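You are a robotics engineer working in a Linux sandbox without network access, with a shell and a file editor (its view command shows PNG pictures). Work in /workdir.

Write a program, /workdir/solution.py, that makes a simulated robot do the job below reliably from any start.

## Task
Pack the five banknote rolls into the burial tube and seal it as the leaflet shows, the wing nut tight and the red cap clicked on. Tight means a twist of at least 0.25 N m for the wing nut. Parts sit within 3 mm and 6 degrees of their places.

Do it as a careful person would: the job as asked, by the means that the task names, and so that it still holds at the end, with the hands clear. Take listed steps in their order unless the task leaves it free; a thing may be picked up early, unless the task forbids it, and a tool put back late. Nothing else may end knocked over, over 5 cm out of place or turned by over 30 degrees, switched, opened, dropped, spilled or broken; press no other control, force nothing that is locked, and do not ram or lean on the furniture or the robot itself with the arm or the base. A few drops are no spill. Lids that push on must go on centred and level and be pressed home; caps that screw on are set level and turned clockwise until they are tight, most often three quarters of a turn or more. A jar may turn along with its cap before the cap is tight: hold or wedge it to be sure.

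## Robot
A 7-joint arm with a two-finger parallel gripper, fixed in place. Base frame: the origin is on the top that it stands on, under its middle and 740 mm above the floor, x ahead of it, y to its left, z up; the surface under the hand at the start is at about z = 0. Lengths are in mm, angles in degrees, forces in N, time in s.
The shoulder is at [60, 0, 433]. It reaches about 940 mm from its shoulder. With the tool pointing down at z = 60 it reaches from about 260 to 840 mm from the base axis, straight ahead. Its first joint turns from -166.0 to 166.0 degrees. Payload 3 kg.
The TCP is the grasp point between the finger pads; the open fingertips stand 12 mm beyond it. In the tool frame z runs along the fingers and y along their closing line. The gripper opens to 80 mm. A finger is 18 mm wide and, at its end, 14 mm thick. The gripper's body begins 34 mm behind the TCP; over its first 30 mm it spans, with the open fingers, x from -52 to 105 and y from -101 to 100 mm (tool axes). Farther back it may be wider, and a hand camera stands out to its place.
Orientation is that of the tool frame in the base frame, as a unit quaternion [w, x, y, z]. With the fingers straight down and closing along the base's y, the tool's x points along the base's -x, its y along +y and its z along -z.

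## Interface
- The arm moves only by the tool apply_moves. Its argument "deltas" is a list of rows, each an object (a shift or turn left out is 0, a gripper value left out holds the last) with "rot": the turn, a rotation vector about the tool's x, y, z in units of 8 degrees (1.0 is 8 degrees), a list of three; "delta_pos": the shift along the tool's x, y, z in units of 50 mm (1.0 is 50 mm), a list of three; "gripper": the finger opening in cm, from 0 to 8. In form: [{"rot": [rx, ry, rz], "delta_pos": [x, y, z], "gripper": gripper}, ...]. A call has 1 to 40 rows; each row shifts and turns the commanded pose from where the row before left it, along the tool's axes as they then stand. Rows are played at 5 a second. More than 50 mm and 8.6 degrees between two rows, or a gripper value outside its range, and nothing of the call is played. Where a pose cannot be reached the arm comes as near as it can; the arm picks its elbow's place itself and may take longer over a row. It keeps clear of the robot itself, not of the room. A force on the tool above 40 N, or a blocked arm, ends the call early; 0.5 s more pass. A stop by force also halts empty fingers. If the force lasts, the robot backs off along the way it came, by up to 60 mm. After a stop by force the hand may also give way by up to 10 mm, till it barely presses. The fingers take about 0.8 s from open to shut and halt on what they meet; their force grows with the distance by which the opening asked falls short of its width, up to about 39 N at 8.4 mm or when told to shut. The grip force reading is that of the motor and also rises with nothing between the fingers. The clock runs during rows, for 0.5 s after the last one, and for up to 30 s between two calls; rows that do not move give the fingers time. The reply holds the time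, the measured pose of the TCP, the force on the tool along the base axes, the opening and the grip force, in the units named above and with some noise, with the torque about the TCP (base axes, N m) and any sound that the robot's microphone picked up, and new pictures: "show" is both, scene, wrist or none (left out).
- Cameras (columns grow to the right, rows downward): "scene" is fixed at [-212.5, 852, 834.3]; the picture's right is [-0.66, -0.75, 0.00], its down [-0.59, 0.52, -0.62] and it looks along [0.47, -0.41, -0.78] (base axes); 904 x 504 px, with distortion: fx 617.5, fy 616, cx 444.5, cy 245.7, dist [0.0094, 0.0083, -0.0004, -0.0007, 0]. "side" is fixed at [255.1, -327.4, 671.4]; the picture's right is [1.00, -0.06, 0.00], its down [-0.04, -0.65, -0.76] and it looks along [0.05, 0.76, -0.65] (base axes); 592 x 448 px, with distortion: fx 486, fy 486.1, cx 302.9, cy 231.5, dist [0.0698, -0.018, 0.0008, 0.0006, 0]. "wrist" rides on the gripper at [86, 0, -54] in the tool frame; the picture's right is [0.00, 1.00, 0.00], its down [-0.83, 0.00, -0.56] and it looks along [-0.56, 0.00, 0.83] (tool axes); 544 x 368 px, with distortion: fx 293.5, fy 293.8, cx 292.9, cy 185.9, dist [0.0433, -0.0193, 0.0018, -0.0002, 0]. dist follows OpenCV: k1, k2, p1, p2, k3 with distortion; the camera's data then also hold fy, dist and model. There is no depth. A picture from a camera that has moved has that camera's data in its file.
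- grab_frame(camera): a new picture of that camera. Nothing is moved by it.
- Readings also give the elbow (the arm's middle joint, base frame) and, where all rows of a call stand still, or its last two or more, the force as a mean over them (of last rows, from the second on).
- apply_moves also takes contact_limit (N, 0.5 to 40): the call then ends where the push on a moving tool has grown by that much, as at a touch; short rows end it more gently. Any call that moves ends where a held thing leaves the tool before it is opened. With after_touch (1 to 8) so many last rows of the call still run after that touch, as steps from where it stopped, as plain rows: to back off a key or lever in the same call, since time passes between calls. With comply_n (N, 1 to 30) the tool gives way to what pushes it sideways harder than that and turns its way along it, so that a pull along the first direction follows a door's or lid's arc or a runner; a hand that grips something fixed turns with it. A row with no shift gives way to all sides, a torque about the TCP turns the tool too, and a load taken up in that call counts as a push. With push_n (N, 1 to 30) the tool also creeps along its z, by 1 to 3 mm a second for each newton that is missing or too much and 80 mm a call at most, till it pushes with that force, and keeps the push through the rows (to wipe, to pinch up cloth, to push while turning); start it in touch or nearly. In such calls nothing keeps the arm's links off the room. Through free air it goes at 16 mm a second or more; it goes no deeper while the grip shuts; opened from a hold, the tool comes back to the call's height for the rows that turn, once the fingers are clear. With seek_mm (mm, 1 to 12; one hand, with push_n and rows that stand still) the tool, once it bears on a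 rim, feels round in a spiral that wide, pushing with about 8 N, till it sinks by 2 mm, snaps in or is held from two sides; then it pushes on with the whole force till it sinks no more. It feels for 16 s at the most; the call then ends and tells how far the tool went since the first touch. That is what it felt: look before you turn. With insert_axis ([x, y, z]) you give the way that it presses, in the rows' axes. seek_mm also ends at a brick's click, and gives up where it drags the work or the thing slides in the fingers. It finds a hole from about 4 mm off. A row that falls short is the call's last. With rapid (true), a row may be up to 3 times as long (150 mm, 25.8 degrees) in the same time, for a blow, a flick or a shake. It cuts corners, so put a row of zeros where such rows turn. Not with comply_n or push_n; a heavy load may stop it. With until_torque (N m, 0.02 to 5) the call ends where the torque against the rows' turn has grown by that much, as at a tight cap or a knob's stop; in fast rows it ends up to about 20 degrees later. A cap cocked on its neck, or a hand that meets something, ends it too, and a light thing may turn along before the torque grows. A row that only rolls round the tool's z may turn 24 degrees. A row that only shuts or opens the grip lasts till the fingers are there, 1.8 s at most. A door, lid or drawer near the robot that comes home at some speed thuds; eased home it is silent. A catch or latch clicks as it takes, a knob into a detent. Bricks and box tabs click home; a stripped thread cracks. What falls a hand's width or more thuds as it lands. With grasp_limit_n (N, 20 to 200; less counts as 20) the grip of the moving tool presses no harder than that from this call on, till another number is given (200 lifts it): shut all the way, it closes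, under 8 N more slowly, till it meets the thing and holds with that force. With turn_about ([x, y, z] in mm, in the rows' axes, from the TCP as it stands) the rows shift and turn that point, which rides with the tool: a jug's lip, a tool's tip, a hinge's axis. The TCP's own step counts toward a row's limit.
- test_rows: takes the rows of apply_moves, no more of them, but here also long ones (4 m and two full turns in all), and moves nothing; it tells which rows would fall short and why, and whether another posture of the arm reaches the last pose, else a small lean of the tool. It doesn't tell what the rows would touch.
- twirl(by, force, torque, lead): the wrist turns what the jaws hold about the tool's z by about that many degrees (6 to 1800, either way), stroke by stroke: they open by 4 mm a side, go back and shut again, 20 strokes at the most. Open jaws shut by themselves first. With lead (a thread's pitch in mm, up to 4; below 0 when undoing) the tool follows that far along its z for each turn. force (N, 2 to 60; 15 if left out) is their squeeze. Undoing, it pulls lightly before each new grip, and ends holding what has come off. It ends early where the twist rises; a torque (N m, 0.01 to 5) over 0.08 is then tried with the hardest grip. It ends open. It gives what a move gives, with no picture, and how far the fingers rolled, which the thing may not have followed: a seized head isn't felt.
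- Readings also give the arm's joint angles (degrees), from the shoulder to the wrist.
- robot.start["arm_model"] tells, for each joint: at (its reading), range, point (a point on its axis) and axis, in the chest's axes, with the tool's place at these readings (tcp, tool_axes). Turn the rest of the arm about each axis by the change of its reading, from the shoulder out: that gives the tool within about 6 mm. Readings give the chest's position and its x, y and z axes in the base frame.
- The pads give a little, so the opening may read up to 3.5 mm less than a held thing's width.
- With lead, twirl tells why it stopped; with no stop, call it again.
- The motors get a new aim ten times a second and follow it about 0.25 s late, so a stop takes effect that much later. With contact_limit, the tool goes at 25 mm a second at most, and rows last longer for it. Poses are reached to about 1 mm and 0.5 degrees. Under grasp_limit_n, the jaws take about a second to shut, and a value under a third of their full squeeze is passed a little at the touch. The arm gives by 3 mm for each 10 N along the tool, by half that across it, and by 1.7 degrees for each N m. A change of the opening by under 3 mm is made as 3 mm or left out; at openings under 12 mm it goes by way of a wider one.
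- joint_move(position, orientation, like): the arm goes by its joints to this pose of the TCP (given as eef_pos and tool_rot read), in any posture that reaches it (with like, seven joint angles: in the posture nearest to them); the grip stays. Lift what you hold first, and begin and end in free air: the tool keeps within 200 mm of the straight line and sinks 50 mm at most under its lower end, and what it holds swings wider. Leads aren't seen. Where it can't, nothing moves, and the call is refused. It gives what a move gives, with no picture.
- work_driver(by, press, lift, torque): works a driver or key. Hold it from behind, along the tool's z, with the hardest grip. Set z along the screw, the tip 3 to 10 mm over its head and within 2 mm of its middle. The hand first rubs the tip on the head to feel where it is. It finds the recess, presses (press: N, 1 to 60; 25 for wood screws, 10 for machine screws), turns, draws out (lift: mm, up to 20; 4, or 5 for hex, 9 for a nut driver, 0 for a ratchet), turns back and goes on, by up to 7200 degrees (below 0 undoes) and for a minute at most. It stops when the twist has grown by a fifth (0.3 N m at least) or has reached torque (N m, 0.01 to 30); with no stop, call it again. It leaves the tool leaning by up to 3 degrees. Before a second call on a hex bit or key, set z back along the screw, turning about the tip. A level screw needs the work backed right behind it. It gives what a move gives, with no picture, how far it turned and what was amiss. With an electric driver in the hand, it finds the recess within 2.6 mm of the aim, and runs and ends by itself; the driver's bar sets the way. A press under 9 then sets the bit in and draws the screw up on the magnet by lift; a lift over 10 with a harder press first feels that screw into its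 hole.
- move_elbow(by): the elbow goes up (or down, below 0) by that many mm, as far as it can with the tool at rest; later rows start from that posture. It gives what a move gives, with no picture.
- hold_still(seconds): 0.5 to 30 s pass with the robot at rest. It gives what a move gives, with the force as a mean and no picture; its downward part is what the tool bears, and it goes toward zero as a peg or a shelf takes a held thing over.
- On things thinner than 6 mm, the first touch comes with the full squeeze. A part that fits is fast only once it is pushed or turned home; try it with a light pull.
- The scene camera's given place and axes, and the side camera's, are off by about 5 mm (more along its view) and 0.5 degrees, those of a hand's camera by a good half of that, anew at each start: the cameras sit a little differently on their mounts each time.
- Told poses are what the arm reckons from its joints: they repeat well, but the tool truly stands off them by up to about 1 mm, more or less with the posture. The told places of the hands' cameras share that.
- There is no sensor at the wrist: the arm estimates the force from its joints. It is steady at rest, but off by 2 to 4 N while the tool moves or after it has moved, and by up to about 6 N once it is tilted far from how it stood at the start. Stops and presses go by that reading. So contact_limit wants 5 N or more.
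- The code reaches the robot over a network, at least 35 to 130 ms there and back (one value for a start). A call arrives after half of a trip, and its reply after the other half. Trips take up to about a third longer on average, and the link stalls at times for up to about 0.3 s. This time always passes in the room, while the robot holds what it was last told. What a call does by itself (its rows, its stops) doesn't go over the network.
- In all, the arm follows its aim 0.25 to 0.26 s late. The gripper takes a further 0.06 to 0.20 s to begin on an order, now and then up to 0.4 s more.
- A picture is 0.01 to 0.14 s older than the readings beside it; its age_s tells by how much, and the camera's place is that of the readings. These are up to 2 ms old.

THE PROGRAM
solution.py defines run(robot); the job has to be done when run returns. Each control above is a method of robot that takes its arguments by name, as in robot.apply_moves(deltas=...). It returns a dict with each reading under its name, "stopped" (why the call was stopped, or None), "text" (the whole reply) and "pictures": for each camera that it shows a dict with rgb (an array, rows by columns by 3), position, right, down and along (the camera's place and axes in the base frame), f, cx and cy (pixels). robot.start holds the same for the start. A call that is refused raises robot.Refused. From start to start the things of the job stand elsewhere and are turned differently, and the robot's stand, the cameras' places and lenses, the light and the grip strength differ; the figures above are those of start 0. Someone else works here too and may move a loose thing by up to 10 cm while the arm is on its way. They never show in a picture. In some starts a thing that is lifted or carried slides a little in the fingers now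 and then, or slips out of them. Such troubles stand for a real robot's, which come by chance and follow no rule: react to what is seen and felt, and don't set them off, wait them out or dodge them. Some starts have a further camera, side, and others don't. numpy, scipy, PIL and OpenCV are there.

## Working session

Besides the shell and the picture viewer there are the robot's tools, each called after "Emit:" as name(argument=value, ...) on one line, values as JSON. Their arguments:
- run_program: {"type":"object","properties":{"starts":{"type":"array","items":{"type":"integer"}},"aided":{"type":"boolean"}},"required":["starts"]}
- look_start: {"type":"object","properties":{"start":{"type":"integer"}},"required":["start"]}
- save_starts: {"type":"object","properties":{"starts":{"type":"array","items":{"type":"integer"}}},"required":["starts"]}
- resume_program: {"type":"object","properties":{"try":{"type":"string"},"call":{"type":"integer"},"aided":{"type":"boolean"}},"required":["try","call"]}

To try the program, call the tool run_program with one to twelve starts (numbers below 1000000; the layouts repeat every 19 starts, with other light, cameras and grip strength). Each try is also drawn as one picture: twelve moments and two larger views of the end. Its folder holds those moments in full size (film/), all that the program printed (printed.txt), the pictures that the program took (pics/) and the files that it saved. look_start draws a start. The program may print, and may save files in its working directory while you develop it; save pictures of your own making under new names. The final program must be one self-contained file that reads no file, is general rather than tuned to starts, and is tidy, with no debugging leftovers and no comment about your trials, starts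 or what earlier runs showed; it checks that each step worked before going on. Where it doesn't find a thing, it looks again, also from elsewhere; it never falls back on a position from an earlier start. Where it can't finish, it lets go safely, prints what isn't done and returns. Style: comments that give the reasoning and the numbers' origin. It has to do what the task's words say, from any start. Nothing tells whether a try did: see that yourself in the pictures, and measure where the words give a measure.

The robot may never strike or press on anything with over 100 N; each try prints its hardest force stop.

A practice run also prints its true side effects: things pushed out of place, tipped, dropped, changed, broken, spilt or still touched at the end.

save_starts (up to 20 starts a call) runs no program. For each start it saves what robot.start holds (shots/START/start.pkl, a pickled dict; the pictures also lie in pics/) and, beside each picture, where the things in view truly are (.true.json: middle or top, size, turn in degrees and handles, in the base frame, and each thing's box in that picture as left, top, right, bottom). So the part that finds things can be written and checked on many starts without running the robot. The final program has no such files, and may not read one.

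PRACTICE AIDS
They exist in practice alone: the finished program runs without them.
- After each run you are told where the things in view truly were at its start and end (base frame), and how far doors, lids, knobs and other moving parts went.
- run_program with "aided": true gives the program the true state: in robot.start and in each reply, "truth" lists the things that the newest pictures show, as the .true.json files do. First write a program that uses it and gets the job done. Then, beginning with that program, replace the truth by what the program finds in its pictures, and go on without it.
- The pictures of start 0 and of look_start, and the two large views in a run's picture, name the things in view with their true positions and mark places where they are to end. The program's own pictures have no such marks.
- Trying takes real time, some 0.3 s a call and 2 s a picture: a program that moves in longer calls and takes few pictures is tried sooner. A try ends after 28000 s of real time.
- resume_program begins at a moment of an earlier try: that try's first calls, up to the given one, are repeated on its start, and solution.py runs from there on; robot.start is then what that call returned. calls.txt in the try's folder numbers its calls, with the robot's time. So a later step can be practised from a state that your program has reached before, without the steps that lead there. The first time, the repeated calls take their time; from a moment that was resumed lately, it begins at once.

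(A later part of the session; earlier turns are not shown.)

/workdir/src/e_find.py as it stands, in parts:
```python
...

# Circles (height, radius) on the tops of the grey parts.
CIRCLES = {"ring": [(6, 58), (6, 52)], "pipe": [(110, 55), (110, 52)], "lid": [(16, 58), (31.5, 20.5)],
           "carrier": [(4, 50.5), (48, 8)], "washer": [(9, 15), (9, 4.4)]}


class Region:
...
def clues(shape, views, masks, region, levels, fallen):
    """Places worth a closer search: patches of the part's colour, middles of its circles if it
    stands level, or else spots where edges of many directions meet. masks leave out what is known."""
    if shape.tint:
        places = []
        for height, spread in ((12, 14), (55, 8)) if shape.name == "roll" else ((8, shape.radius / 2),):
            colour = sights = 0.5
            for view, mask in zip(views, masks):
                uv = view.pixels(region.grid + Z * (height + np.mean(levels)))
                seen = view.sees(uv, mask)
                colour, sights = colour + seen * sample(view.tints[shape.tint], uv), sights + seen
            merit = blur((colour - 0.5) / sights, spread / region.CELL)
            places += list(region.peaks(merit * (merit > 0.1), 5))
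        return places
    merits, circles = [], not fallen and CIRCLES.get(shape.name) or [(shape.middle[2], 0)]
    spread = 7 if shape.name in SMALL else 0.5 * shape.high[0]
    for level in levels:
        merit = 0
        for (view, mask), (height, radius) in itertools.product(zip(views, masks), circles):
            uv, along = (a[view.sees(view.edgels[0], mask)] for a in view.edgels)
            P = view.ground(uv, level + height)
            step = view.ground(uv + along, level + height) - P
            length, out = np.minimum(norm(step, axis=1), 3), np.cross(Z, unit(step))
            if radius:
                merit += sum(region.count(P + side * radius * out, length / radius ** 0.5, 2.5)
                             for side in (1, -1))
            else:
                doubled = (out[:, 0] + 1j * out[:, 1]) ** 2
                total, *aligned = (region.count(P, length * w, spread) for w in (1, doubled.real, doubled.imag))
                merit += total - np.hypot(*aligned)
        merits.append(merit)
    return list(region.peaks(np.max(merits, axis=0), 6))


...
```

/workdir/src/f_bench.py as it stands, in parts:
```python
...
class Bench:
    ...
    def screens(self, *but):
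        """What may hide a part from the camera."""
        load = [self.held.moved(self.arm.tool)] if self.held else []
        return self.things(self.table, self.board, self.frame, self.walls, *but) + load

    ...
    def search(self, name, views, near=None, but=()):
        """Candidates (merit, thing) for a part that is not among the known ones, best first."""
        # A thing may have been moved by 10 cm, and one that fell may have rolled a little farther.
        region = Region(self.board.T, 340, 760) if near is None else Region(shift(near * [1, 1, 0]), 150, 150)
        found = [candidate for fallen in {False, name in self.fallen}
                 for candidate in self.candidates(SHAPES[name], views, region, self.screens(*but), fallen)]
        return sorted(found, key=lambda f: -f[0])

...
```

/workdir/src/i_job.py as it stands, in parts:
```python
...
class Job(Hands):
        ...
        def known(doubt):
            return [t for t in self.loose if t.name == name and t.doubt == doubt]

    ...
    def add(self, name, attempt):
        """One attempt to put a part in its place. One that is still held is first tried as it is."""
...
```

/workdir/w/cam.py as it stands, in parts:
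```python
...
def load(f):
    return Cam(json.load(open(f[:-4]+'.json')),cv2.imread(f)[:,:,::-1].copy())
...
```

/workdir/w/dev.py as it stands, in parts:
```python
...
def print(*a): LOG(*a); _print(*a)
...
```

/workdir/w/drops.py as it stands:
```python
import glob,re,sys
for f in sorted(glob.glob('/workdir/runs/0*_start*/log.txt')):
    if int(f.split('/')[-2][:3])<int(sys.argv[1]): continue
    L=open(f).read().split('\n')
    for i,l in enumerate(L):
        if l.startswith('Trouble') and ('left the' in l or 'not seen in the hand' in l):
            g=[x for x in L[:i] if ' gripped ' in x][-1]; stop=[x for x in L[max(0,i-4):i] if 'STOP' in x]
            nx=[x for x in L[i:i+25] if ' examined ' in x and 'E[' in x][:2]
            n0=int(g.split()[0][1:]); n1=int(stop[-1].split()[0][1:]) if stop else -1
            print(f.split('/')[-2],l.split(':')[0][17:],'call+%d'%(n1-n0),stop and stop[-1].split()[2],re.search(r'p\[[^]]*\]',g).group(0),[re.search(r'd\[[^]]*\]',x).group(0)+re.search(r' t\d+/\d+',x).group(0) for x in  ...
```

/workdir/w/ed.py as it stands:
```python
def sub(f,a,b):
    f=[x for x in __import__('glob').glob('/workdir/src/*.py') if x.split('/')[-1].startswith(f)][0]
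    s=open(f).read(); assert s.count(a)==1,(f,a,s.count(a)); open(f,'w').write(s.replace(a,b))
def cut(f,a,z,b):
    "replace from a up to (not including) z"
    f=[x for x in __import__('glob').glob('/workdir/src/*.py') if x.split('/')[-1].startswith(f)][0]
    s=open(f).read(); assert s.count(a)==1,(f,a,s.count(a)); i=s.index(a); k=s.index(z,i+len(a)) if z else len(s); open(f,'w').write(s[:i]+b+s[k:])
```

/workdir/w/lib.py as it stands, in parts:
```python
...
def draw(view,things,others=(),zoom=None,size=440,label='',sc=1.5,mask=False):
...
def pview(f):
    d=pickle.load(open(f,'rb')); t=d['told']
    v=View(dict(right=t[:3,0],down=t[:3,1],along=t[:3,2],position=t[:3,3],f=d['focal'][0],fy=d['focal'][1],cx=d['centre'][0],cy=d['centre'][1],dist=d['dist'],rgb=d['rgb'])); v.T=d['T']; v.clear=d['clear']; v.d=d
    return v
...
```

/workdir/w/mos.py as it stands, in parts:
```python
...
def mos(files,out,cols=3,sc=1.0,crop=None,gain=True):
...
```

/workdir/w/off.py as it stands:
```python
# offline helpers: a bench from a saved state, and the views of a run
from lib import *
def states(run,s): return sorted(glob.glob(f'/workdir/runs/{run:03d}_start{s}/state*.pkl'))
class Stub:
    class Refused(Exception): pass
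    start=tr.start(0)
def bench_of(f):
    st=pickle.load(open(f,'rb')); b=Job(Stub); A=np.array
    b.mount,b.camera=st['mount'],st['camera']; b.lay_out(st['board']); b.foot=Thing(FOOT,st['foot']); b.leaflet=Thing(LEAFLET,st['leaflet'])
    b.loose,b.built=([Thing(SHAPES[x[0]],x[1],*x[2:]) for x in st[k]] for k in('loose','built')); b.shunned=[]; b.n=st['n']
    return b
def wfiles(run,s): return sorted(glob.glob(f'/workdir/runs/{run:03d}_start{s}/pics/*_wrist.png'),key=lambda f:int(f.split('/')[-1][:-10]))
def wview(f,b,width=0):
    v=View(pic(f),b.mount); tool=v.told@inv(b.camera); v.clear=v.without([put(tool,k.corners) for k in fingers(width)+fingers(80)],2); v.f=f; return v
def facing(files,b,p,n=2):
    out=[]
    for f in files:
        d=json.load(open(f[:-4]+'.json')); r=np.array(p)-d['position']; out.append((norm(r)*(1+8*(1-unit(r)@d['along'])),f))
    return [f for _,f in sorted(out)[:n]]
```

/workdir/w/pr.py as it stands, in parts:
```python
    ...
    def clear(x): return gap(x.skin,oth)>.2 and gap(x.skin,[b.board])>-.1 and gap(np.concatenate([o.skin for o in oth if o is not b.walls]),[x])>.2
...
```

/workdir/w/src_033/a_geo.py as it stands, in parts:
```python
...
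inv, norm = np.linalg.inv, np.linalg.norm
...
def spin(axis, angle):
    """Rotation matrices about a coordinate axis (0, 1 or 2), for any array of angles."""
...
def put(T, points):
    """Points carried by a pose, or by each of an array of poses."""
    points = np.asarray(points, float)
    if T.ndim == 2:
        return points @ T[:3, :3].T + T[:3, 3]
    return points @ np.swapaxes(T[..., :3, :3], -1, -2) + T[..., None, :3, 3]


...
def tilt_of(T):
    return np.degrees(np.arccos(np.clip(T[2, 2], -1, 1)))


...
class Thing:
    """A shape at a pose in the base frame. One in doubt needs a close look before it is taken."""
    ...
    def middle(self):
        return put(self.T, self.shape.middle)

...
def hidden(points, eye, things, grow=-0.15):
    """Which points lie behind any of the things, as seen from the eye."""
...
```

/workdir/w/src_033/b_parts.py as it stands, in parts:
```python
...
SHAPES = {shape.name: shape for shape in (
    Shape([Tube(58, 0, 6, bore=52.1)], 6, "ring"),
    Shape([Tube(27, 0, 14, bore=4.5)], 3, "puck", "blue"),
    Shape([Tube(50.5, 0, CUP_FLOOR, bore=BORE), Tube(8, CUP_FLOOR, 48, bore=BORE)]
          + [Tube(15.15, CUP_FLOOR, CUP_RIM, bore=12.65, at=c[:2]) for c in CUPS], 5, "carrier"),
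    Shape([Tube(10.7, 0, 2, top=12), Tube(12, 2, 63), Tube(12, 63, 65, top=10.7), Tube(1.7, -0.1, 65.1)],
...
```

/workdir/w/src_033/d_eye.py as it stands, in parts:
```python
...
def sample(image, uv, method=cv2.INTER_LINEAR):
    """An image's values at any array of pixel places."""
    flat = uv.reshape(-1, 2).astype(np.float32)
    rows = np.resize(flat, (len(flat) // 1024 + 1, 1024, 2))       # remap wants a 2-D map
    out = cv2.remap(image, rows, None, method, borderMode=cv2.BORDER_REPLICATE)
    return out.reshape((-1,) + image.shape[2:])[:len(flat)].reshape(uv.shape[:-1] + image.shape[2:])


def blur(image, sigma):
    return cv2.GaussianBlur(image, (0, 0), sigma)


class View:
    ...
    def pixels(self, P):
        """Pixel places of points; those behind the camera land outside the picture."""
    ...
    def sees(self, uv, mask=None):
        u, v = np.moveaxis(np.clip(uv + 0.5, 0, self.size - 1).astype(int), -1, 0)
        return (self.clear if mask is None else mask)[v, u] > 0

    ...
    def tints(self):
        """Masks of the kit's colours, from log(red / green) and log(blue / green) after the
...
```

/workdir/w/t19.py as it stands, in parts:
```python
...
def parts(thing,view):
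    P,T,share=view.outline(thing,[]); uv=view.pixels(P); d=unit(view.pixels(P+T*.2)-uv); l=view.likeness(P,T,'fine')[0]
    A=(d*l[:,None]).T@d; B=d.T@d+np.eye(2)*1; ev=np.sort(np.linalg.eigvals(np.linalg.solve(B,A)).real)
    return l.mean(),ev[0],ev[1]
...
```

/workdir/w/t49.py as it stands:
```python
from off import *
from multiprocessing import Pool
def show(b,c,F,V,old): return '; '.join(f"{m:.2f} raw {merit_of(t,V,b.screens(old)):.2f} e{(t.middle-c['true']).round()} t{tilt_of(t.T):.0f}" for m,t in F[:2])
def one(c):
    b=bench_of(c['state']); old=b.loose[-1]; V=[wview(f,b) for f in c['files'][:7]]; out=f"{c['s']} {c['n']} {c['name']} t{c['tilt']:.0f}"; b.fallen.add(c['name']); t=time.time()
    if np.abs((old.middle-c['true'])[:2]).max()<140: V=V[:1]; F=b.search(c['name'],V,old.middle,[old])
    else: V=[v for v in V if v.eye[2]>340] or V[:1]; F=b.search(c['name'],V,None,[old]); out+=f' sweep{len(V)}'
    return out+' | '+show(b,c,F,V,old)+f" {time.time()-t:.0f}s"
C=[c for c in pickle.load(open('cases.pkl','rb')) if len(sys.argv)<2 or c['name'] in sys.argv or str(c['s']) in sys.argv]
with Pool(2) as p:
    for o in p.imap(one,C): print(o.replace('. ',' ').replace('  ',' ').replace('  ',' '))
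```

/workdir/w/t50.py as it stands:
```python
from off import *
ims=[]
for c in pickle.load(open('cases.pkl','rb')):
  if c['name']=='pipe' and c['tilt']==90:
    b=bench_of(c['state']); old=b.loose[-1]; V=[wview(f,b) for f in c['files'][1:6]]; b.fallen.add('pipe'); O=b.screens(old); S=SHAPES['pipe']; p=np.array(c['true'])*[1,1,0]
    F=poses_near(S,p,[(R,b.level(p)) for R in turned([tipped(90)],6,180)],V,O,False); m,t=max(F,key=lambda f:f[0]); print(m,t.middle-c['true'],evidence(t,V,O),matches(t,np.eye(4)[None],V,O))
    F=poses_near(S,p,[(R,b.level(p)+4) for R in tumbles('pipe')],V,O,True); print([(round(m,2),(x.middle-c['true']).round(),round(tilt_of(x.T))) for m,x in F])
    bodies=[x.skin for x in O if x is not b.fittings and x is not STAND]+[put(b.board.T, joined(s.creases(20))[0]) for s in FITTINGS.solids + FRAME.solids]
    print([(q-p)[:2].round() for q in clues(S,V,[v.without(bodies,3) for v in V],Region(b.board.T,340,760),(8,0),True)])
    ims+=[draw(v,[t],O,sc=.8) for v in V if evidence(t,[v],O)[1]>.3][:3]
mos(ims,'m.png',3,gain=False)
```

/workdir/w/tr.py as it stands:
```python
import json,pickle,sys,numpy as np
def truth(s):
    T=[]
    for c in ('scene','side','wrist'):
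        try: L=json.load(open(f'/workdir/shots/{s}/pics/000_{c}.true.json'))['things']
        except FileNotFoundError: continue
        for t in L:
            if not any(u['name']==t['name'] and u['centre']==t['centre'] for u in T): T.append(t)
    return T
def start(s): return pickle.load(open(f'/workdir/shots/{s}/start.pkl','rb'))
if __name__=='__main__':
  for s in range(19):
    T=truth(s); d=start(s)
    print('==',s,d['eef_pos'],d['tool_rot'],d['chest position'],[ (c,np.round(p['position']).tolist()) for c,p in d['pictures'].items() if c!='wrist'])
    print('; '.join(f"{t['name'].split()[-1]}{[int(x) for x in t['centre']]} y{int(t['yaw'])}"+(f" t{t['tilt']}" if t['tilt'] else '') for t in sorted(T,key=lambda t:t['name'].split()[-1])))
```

```bash
cd /workdir/w; python3 drops.py 10 | cut -c1-170; cat mos.py; sed -n 1,40p t9.py
```

```text
017_start24 roll call+3 joint_move: p[ 602.7 -131.4   16.4] ['d[0. 0. 0.] t90/90']
017_start30 roll call+3 joint_move: p[245.2 416.2  17.9] ['d[-0.3  0.1  0. ] t90/90']
019_start58 roll call+2 joint_move: p[-109.4 -380.8   25.7] ['d[ 1.5 -1.5 -0. ] t90/90']
019_start58 nut call+1 apply_moves: p[ -25.4 -498.9   28.1] ['d[ 0.2  6.5 -0. ] t0/0']
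019_start58 cap call+2 joint_move: p[ -58.  -572.    17.9] ['d[0. 0. 0.] t90/90']
019_start60 washer call+1 apply_moves: p[ 292.5 -296.9   23.9] ['d[-0.1  2.2 -0. ] t0/0']
019_start67 ring call+1 apply_moves: p[424.3 -46.3  26.6] ['d[1.6 1.  5.7] t0/0']
019_start68 roll call+2 joint_move: p[245.6 420.4  15.6] ['d[ 0.1  0.  -0. ] t90/90']
019_start68 lid call+1 apply_moves: p[ 242.6 -177.8   41. ] ['d[ 0.9 -1.4 -0.2] t0/0']
019_start69 carrier call+1 apply_moves: p[243.7 171.4  52.6] ['d[ 1.9 -1.1 -0.1] t0/0']
019_start75 carrier call+1 apply_moves: p[243.  171.2  53.5] ['d[ 1.   0.1 -0.1] t0/0']
019_start75 roll call+1 apply_moves: p[305.8 422.5  16.6] ['d[-0.2  0.1  0. ] t90/90']
019_start75 washer call+2 joint_move: p[ 421.1 -338.6   24. ] ['d[  0.8 -12.7  -0.1] t0/0']
020_start77 roll call+1 apply_moves: p[-111.2 -372.9   33.6] ['d[  9.  -16.1  20.6] t0/0']
020_start80 roll call+1 apply_moves: p[319.3 298.6  69.4] ['d[-51.7  38.6  -0. ] t90/90']
020_start80 roll call+1 apply_moves: p[122.1 431.8  16. ] ['d[113.2 -34.1  -0. ] t90/90']
020_start80 lid call+1 apply_moves: p[ 243.2 -176.4   40.9] ['d[ 2.  -1.9 -0.3] t0/0']
020_start83 roll call+1 apply_moves: p[423.1 725.4  69. ] ['d[-0.2  0.2 -0. ] t90/90']
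023_start100 roll call+2 joint_move: p[ -31.1 -410.2   68.4] ['d[-24.7  -3.   -0. ] t0/0']
023_start102 washer call+1 apply_moves: p[385.9  42.4  20.5] ['d[-1.3 21.3  1. ] t0/180']
023_start111 roll call+2 joint_move: p[468.7 233.3  68.6] ['d[ 0.1 -1.9 -0. ] t90/90']
023_start96 roll call+1 apply_moves: p[ 586.6 -194.1   15.9] ['d[ 1.4 -1.2  0. ] t90/90']
025_start83 roll call+1 apply_moves: p[416.6 195.1 114.9] ['d[-0.1  0.   0. ] t90/90']
034_start202 roll call+1 apply_moves: p[343.1 320.5  68.9] ['d[0.4 0.3 0. ] t0/0']
034_start204 roll call+2 joint_move: p[ 93.3 347.5  16.7] ['d[ 0.  -2.6  0. ] t90/90']
034_start207 roll call+2 joint_move: p[243.5 389.9  62.8] ['d[0.2 0.9 0. ] t0/0']
import cv2,sys,glob,numpy as np
def mos(files,out,cols=3,sc=1.0,crop=None,gain=True):
    ims=[]
    for f in files:
        im=cv2.imread(f) if isinstance(f,str) else f
        if crop: im=im[crop[1]:crop[3],crop[0]:crop[2]]
        im=cv2.resize(im,None,fx=sc,fy=sc,interpolation=cv2.INTER_CUBIC)
        if gain: im=(255*(im/255.)**.7).astype(np.uint8)
        if isinstance(f,str): cv2.putText(im,f.split('/')[-1][:-4],(3,14),0,.5,(0,255,255),1)
        ims.append(im)
    h=max(i.shape[0] for i in ims); w=max(i.shape[1] for i in ims)
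    rows=(len(ims)+cols-1)//cols
    M=np.zeros((rows*h,cols*w,3),np.uint8)
    for k,i in enumerate(ims): M[k//cols*h:k//cols*h+i.shape[0],k%cols*w:k%cols*w+i.shape[1]]=i
    cv2.imwrite(out,M)
if __name__=='__main__':
    import argparse
    p=argparse.ArgumentParser(); p.add_argument('f',nargs='+'); p.add_argument('-c',type=int,default=3); p.add_argument('-s',type=float,default=1); p.add_argument('-o',default='/workdir/w/m.png'); p.add_argument('-r',type=int,nargs=4)
    a=p.parse_args(); mos(a.f,a.o,a.c,a.s,a.r)
exec(open('/workdir/w/lib.py').read())
def bench(s):
    class R: start=tr.start(s); Refused=KeyError
    b=Bench(R); T=tr.truth(s)
    f=[t for t in T if 'foot' in t['name']][0]; b.lay_out(pose(spin(2,f['yaw']+90),f['centre'][:2]+[0])@shift([-30,0,0]))
    for t in T:
        n=t['name'].split()[-1]
        if n in SHAPES:
            R_=spin(2,t['yaw']+90*(n=='carrier'))@spin(0,-t['tilt'] if t['tilt']>45 else 0); sh=SHAPES[n]
            th=Thing(sh,pose(R_,t['centre']-R_@sh.middle)); lo=th.skin[:,2].min()
            b.loose.append(th.moved(shift(Z*(min((0,8,14),key=lambda z:abs(z-lo))-lo))))
    return b
if __name__=='__main__':
  FALL=dict(ring=25,puck=80,carrier=30)
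  for s in map(int,sys.argv[1:]):
    b=bench(s); o=f'{s}: '
    for name in ['ring','puck','carrier']+['roll']*5+['pipe','lid','washer','nut','cap']:
        C=[t for t in b.loose if t.name==name]
        if not C: continue
        th=max(C,key=lambda t:tilt_of(t.T)); t0=time.time()
        if name=='roll':
            car=b.built[2]; goals=[Goal(car.T@shift(c+Z*4),18,(0,11)) for c in CUPS if gap(put(car.T,c+Z*30)[None],b.built[3:])>0]
        else: goals=[Goal(b.foot.T@turn(Z*a)@shift(Z*SEATS[name]),ROD_TIP-SEATS[name],(0,FALL.get(name,3)),peek=True) for a in (range(0,180,15) if name=='nut' else [0])]
        p=best_transfer(th,goals,b.things(th),b.arm.q); b.loose.remove(th)
        if p:
            h,a,l=p; b.built.append(Thing(th.shape,l.goal.T)); fall=(l.tool@inv(h.T))[2,3]-l.goal.T[2,3]
            o+=f'{name}{"L"*int(tilt_of(th.T)>45)} {h.lean} c{a.cost:.0f}/{l.cost:.0f} f{fall:.0f} {time.time()-t0:.0f}s; '
        else: b.built.append(Thing(th.shape,goals[0].T)); o+=f'{name}{"L"*int(tilt_of(th.T)>45)} NONE; '
    print(o,flush=True)
```

View /workdir/start0/pics/000_scene.png

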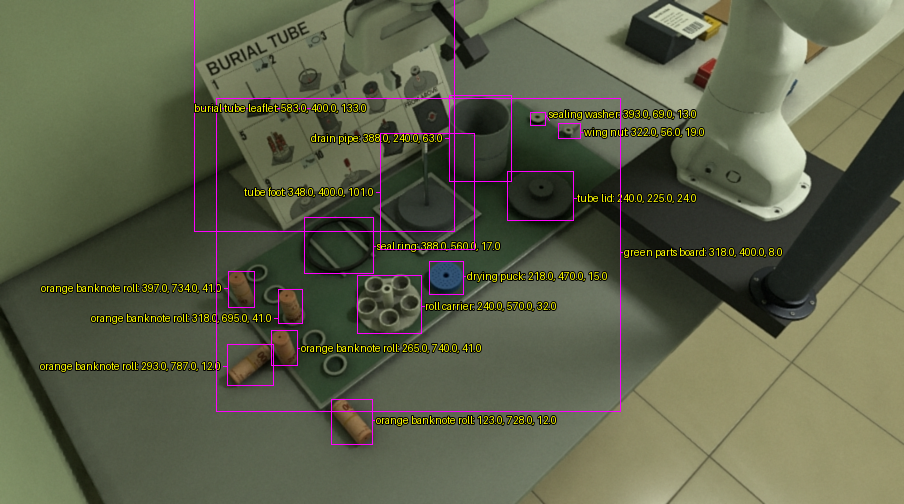

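```bash
cd /workdir/runs; grep -H -E "(examined|relocated) (washer|puck)" 0*/log.txt | grep -E " t[0-9]+/(1[0-9][0-9]|[6-9][0-9])" | cut -c1-150; echo; grep -H -E "TRUE (washer|puck)" 034*/log.txt | grep -vE "tilt 0 " | cut -c1-120; ls 0*/p*_examined.pkl | wc -l; df -h /workdir | tail -1
```

```text
023_start102/log.txt:#256 519s examined washer d[-1.5 21.   1. ] r[-23.5  25.  -93.3] E[-0.2 -0.3 -0.5] t0/180 merit=0.47
023_start102/log.txt:#258 523s examined washer d[-1.3 21.3  1. ] r[-24.8  22.6 -84.7] E[-0.   0.  -0.5] t0/180 merit=0.49
023_start102/log.txt:#260 534s relocated washer d[-0.5  0.3 -0. ] r[-0.  -0.  -6.8] E[-0.6  0.3 -0.5] t0/180 merit=0.52 sights=1.0
023_start102/log.txt:#262 536s relocated washer d[ 0.  -0.1 -0. ] r[ 0.   0.  -0.3] E[-0.5  0.2 -0.5] t0/180 merit=0.53 sights=1.0
034_start202/log.txt:#425 864s examined washer d[ 14.8 -86.7  -0. ] r[-0.1  0.1 10.2] E[-1.4  0.6 -0.5] t0/180 merit=0.56
034_start202/log.txt:#427 869s examined washer d[ 15.  -86.7  -0. ] r[-0.1  0.1 13.8] E[-1.2  0.6 -0.5] t0/180 merit=0.55
034_start202/log.txt:#430 878s relocated washer d[ 0.3 -0.4  0. ] r[-0.   0.   3.5] E[-0.9  0.3 -0.5] t0/180 merit=0.51 sights=1.0
034_start202/log.txt:#432 880s relocated washer d[ 0.1 -0.   0. ] r[ 0.  -0.   2.3] E[-0.8  0.3 -0.5] t0/180 merit=0.54 sights=1.0
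034_start203/log.txt:#79 179s examined puck d[0. 0. 0.] r[0. 0. 0.] E[ 0.8  0.  -1. ] t0/179 merit=0.59
034_start203/log.txt:#81 183s examined puck d[0. 0. 0.] r[0. 0. 0.] E[ 0.6  0.2 -1. ] t0/179 merit=0.67
034_start203/log.txt:#84 199s relocated puck d[-0.2 -0.6  0. ] r[-0.  0. -0.] E[ 0.4 -0.4 -1. ] t0/179 merit=0.53 sights=1.0
034_start203/log.txt:#86 201s relocated puck d[0.1 0.1 0. ] r[ 0. -0.  0.] E[ 0.6 -0.3 -1. ] t0/179 merit=0.48 sights=1.0

034_start202/log.txt:   TRUE washer [408.0, -95.0, 13.0] tilt 180 yaw -18.0
034_start202/log.txt:   TRUE washer [407.0, -95.0, 13.0] tilt 179 yaw -18.0
034_start202/log.txt:   TRUE washer [347.0, 0.0, 161.0] tilt 180 yaw 58.0
034_start203/log.txt:   TRUE puck [119.0, -332.0, 8.0] tilt 180 yaw 148.0
034_start203/log.txt:   TRUE puck [348.0, -200.0, 39.0] tilt 180 yaw -144.0
034_start205/log.txt:   TRUE puck [271.0, 374.0, 21.0] tilt 14 yaw -74.0
034_start205/log.txt:   TRUE puck [272.0, 374.0, 21.0] tilt 14 yaw -74.0
1506
/dev/vda        252G   14G   68G  17% /
```

```bash
cd /workdir/w; cat > t51.py <<'E'
from lib import *
import re
ims=[]
def crop(f,size=220):
    v=pview(f); t=Thing(SHAPES[v.d['name']],v.d['found']); return draw(v,[],zoom=t,size=size,label=f.split('/')[-2][:3]+f.split('/')[-2][9:]+f.split('/')[-1][:4])
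R='/workdir/runs/'
for f in ['023_start102/p256','023_start102/p258','034_start202/p425','034_start202/p427','034_start203/p079','034_start203/p081']: ims.append(crop(R+f+'_examined.pkl'))
W=[];P=[]
for f in sorted(glob.glob(R+'0[23]*/log.txt')):
    for l in open(f):
        m=re.match(r'#(\d+) \S+ examined (washer|puck) d',l)
        if m and '/1' not in l: (W if m.group(2)=='washer' else P).append(f[:-7]+f'p{int(m.group(1)):03d}_examined.pkl')
print(len(W),len(P))
ims+=[crop(f) for f in W[::len(W)//12][:12]]+[crop(f) for f in P[::max(1,len(P)//6)][:6]]
mos(ims,'m.png',6,gain=False)
E
python3 t51.py
```

```text
54 16
```

View /workdir/w/m.png

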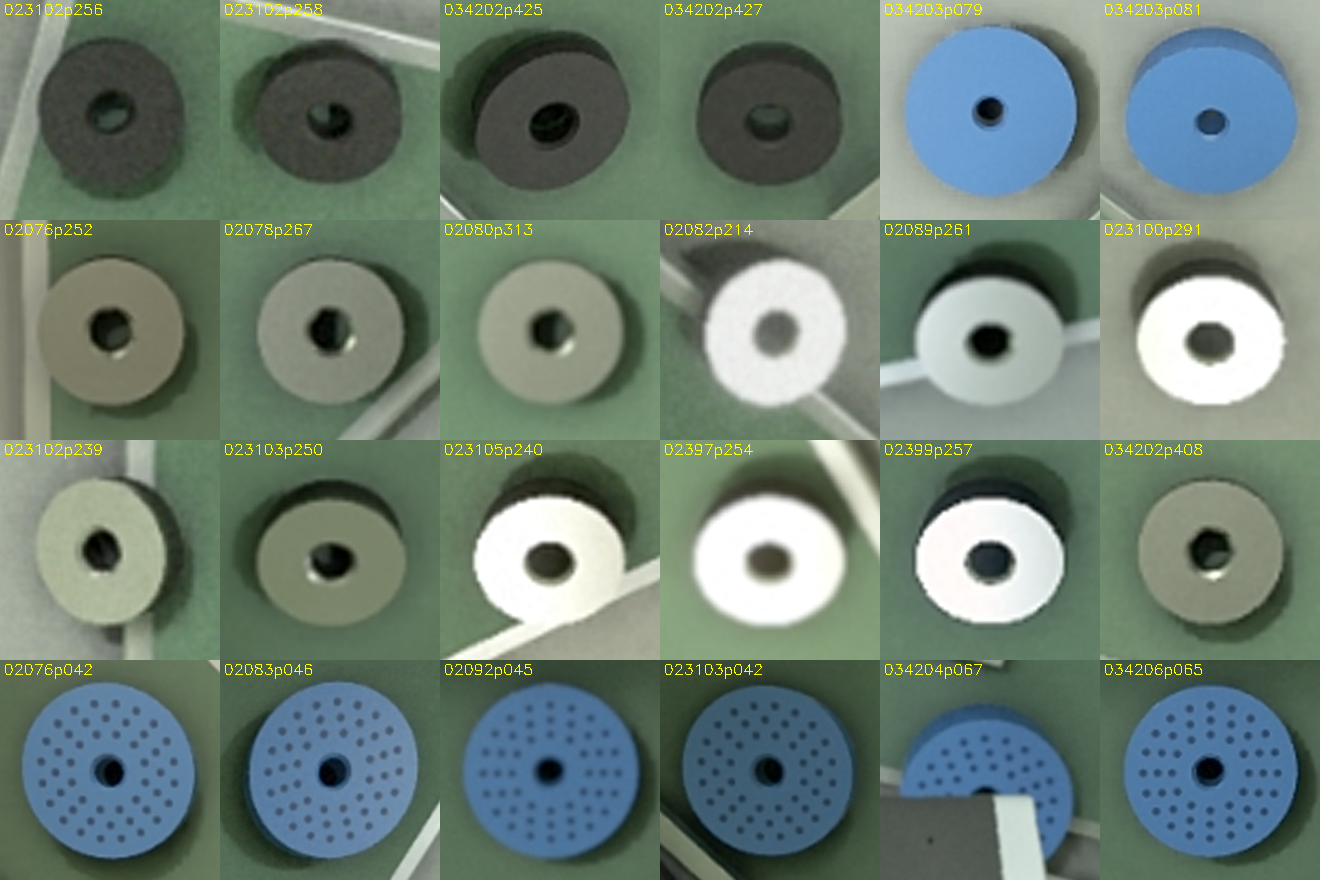

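```bash
cd /workdir/w; cat > t52.py <<'E'
from lib import *
import re
R='/workdir/runs/'
def top_face(thing, view, others, radii):
    P = put(thing.T, (spin(2, np.arange(0, 360, 4)) @ X)[:, None] * np.array(radii)[:, None] + Z * thing.shape.high[2]).reshape(-1,3)
    uv=view.pixels(P); seen=view.sees(uv)&~hidden(P,view.eye,others)
    return uv[seen]
out={}
for f in sorted(glob.glob(R+'0[123]*/log.txt')):
    for l in open(f):
        m=re.match(r'#(\d+) \S+ (examined|relocated) (washer|puck) d.*merit=(\S+)',l)
        if not m or float(m.group(4))<.3: continue
        g=f[:-7]+f'p{int(m.group(1)):03d}_{m.group(2)}.pkl'
        if not os.path.exists(g): continue
        v=pview(g); t=Thing(SHAPES[v.d['name']],v.d['found']); flip=bool(re.search(r't\d+/1[78]\d',l))
        grey=v.rgb.mean(2)+4
        if t.name=='washer':
            uv=top_face(t,v,[],[7,9,11,13]); 
            x=np.log(np.median(sample(grey,uv))/np.median(grey))
            a=np.arange(0,360,4); ring=t.middle*[1,1,0]+8*Z+((spin(2,a)@X)[:,None]*np.array([25,35,45,55])[:,None]).reshape(-1,3)
            y=np.log(np.median(sample(grey,uv))/np.median(sample(grey,v.pixels(ring))))
            gm=v.tints['green']>0; z=np.log(np.median(sample(grey,uv))/np.median(grey[gm])) if gm.mean()>.01 else np.nan
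            out.setdefault((t.name,flip),[]).append((x,y,z))
        else:
            uv=top_face(t,v,[],np.arange(11,23)); L=np.log(grey)
            d=sample(blur(L,.8)-blur(L,2.5),uv); out.setdefault((t.name,flip),[]).append((100*np.percentile(np.abs(d),60),100*np.ptp(np.percentile(d,[10,50])),norm(v.eye-t.middle)))
for k,x in out.items(): print(k,len(x)); print(np.nanpercentile(x,[0,2,10,50,90,100],axis=0).T)
E
python3 t52.py
```

```text
('puck', False) 243
[[  2.87   4.14   4.62   5.58   6.63   7.65]
 [  4.65   9.8   12.91  18.56  23.03  26.33]
 [138.73 142.73 164.24 204.91 240.47 293.19]]
('washer', False) 261
[[-0.64 -0.23 -0.13  0.06  0.58  0.98]
 [-0.46 -0.19 -0.02  0.18  0.61  1.14]
 [-0.23 -0.04  0.06  0.32  0.9   1.22]]
('washer', True) 8
[[-1.2  -1.17 -1.03 -0.61 -0.4  -0.38]
 [-0.77 -0.77 -0.75 -0.6  -0.52 -0.48]
 [-0.84 -0.81 -0.69 -0.51 -0.25 -0.24]]
('puck', True) 4
[[  0.2    0.21   0.21   0.25   0.33   0.36]
 [  0.3    0.3    0.31   0.36   0.49   0.53]
 [171.07 174.58 188.63 230.82 241.26 245.22]]
```

```bash
cd /workdir/w; export OMP_NUM_THREADS=1; timeout 500 python3 t50.py; timeout 300 python3 t49.py 206 | tail -3
```

```text
0.2730830097172358 [-0.83  1.23  0.11] (np.float64(0.2730830097172358), np.float64(0.07407407407407407)) [0.04]
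[(np.float64(0.16), array([ 3., 27., 19.]), 33), (np.float64(0.15), array([ 8., 27., 14.]), 25), (np.float64(0.07), array([-10.,  18.,  11.]), 26), (np.float64(0.23), array([-30.,  41.,  22.]), 32), (np.float64(0.24), array([-29.,  39.,  19.]), 31), (np.float64(0.13), array([-14.,  24.,  27.]), 30), (np.float64(0.2), array([-9.,  3., -1.]), 96), (np.float64(0.19), array([-11.,   2.,  -1.]), 86), (np.float64(0.16), array([ 4., 21.,  3.]), 88)]
[array([-42., 935.]), array([-264.,  933.]), array([-42., 291.]), array([-262.,  295.]), array([-312.,  525.]), array([-450.,  556.])]
0.7007517100815672 [-0.32  0.23 -0.09] (np.float64(0.6944112697223538), np.float64(1.7989411225805076)) [1.18]
[(np.float64(0.16), array([-18.,  15.,  14.]), 16), (np.float64(0.13), array([-4., 12.,  8.]), 12), (np.float64(0.17), array([16.,  3., 14.]), 28), (np.float64(0.17), array([16.,  3., 14.]), 29), (np.float64(0.18), array([14.,  1., 10.]), 22), (np.float64(0.18), array([ 8., -1., 15.]), 27), (np.float64(0.7), array([-0.,  0., -0.]), 90), (np.float64(0.7), array([-0.,  0., -0.]), 90), (np.float64(0.7), array([-0.,  0., -0.]), 90)]
[array([433., 320.]), array([-38., 384.]), array([ 20., -59.]), array([271., 477.]), array([-97., 432.]), array([ 61., 313.])]
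206 61 puck t0 | 0.54 raw 0.54 e[1 0 0.] t0; 0.53 raw 0.53 e[1 0 0.] t0 1s
206 130 carrier t0 | 0.58 raw 0.58 e[1 1 0.] t0; 0.58 raw 0.58 e[1 1 0.] t0 3s
206 241 roll t90 sweep1 | 0s
```

View /workdir/w/m.png

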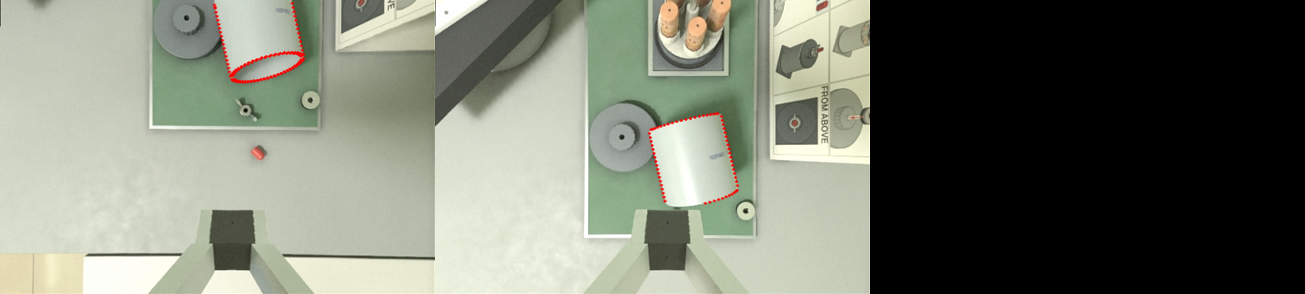

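```bash
cd /workdir/w; cat > e9.py <<'E'
from ed import *
# clue for a fallen pipe
sub('e_','''    """Places worth a closer search: patches of the part's colour, middles of its circles if it
    stands level, or else spots where edges of many directions meet. masks leave out what is known."""''',
'''    """Places worth a closer search: patches of the part's colour, middles of its circles, or else
    spots where edges of many directions meet. masks leave out what is known."""''')
sub('e_','''    merits, circles = [], not fallen and CIRCLES.get(shape.name) or [(shape.middle[2], 0)]
''','''    merits, circles = [], (FALLEN_CIRCLES if fallen else CIRCLES).get(shape.name, [(shape.middle[2], 0)])
''')
sub('e_','''length / radius ** 0.5, 2.5)
''','''length / radius ** 0.5, 7 if fallen else 2.5)
''')
sub('e_','''# Circles (height, radius) on the tops of the grey parts.
''','''# Circles (height, radius) on the tops of the grey parts. Of the fallen ones, only the pipe has its
# outline about equally far from its middle however it lies.
''')
sub('e_','''"washer": [(9, 15), (9, 4.4)]}
''','''"washer": [(9, 15), (9, 4.4)]}
FALLEN_CIRCLES = {"pipe": [(55, 57)]}
''')
E
python3 e9.py; export OMP_NUM_THREADS=1; timeout 550 python3 t49.py pipe
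```

```text
200 206 pipe t0 | 0.63 raw 0.63 e[0 1 0.] t0; 0.63 raw 0.63 e[0 1 0.] t0 5s
201 214 pipe t90 sweep7 | 0.17 raw 0.21 e[-122 637 7.] t22; 0.16 raw 0.16 e[-221 456 0.] t0 20s
202 223 pipe t5 | 0.58 raw 0.63 e[-0 -0 -1.] t5; 0.57 raw 0.62 e[-0 -0 -1.] t5 5s
204 492 pipe t5 | 0.60 raw 0.66 e[ 0 1 -1.] t5; 0.60 raw 0.66 e[ 0 1 -1.] t5 5s
207 268 pipe t0 sweep7 | 0.64 raw 0.64 e[ 0 -1 0.] t0; 0.64 raw 0.64 e[ 0 -1 0.] t0 21s
208 207 pipe t34 | 0.24 raw 0.24 e[ -50 -114 -16.] t79; 0.24 raw 0.29 e[-45 153 -21.] t77 5s
209 511 pipe t0 | 0.65 raw 0.65 e[0 1 0.] t0; 0.65 raw 0.65 e[0 1 0.] t0 5s
210 248 pipe t90 sweep7 | 0.65 raw 0.65 e[-0 0 0.] t90; 0.65 raw 0.65 e[-0 0 0.] t90 17s
211 222 pipe t0 | 0.62 raw 0.62 e[ 0 -0 0.] t0; 0.62 raw 0.62 e[ 0 -0 0.] t0 5s
```

```bash
cd /workdir/w; cat > t53.py <<'E'
from off import *
ims=[]
for c in pickle.load(open('cases.pkl','rb')):
  if c['name']=='pipe' and c['s'] in(208,201):
    b=bench_of(c['state']); old=b.loose[-1]; V=[wview(f,b) for f in c['files'][:7]]; b.fallen.add('pipe'); O=b.screens(old); S=SHAPES['pipe']; p=np.array(c['true'])*[1,1,0]
    print(c['s'],put(inv(b.board.T),c['true']),c['true'],old.middle)
    for W,near in ((V[:1],old.middle),(V[1:6],None)):
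      for fc in ({'pipe':[(55,57)]},{}):
        FALLEN_CIRCLES.clear(); FALLEN_CIRCLES.update(fc)
        F=b.search('pipe',W,near,[old]); print(len(W),fc,[(round(m,2),(x.middle-c['true']).round(),round(tilt_of(x.T))) for m,x in F[:2]])
    ims+=[draw(v,[],O,sc=.6) for v in V[:4]]
mos(ims,'m.png',4,gain=False)
E
OMP_NUM_THREADS=1 python3 t53.py
```

```text
201 [ 154.63 -623.07   55.48] [472.0, -623.0, 55.0] [427.6  -28.69  63.14]
1 {'pipe': [(55, 57)]} [(np.float64(0.27), array([-82., 724.,   8.]), 90), (np.float64(0.26), array([-82., 507.,   8.]), 90)]
1 {} [(np.float64(0.23), array([-241.,  441.,    9.]), 102), (np.float64(0.19), array([-77., 721.,   9.]), 99)]
5 {'pipe': [(55, 57)]} [(np.float64(0.29), array([-88., 868.,  11.]), 87), (np.float64(0.18), array([-215.,  412.,    0.]), 0)]
5 {} [(np.float64(0.19), array([-221.,  329.,    8.]), 90), (np.float64(0.18), array([-215.,  412.,    0.]), 0)]
208 [122.5   20.41  84.06] [440.0, 20.0, 84.0] [421.07  42.52  63.1 ]
1 {'pipe': [(55, 57)]} [(np.float64(0.24), array([ -50., -114.,  -16.]), 79), (np.float64(0.24), array([-45., 153., -21.]), 77)]
1 {} [(np.float64(0.23), array([-48., 109.,  -6.]), 109), (np.float64(0.16), array([ 78., 192., -26.]), 99)]
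5 {'pipe': [(55, 57)]} [(np.float64(0.21), array([-187.,  277.,   -4.]), 84), (np.float64(0.2), array([-188., -192.,  -29.]), 0)]
5 {} [(np.float64(0.25), array([-56., 277., -21.]), 90), (np.float64(0.25), array([-189., -312.,  -23.]), 96)]
```

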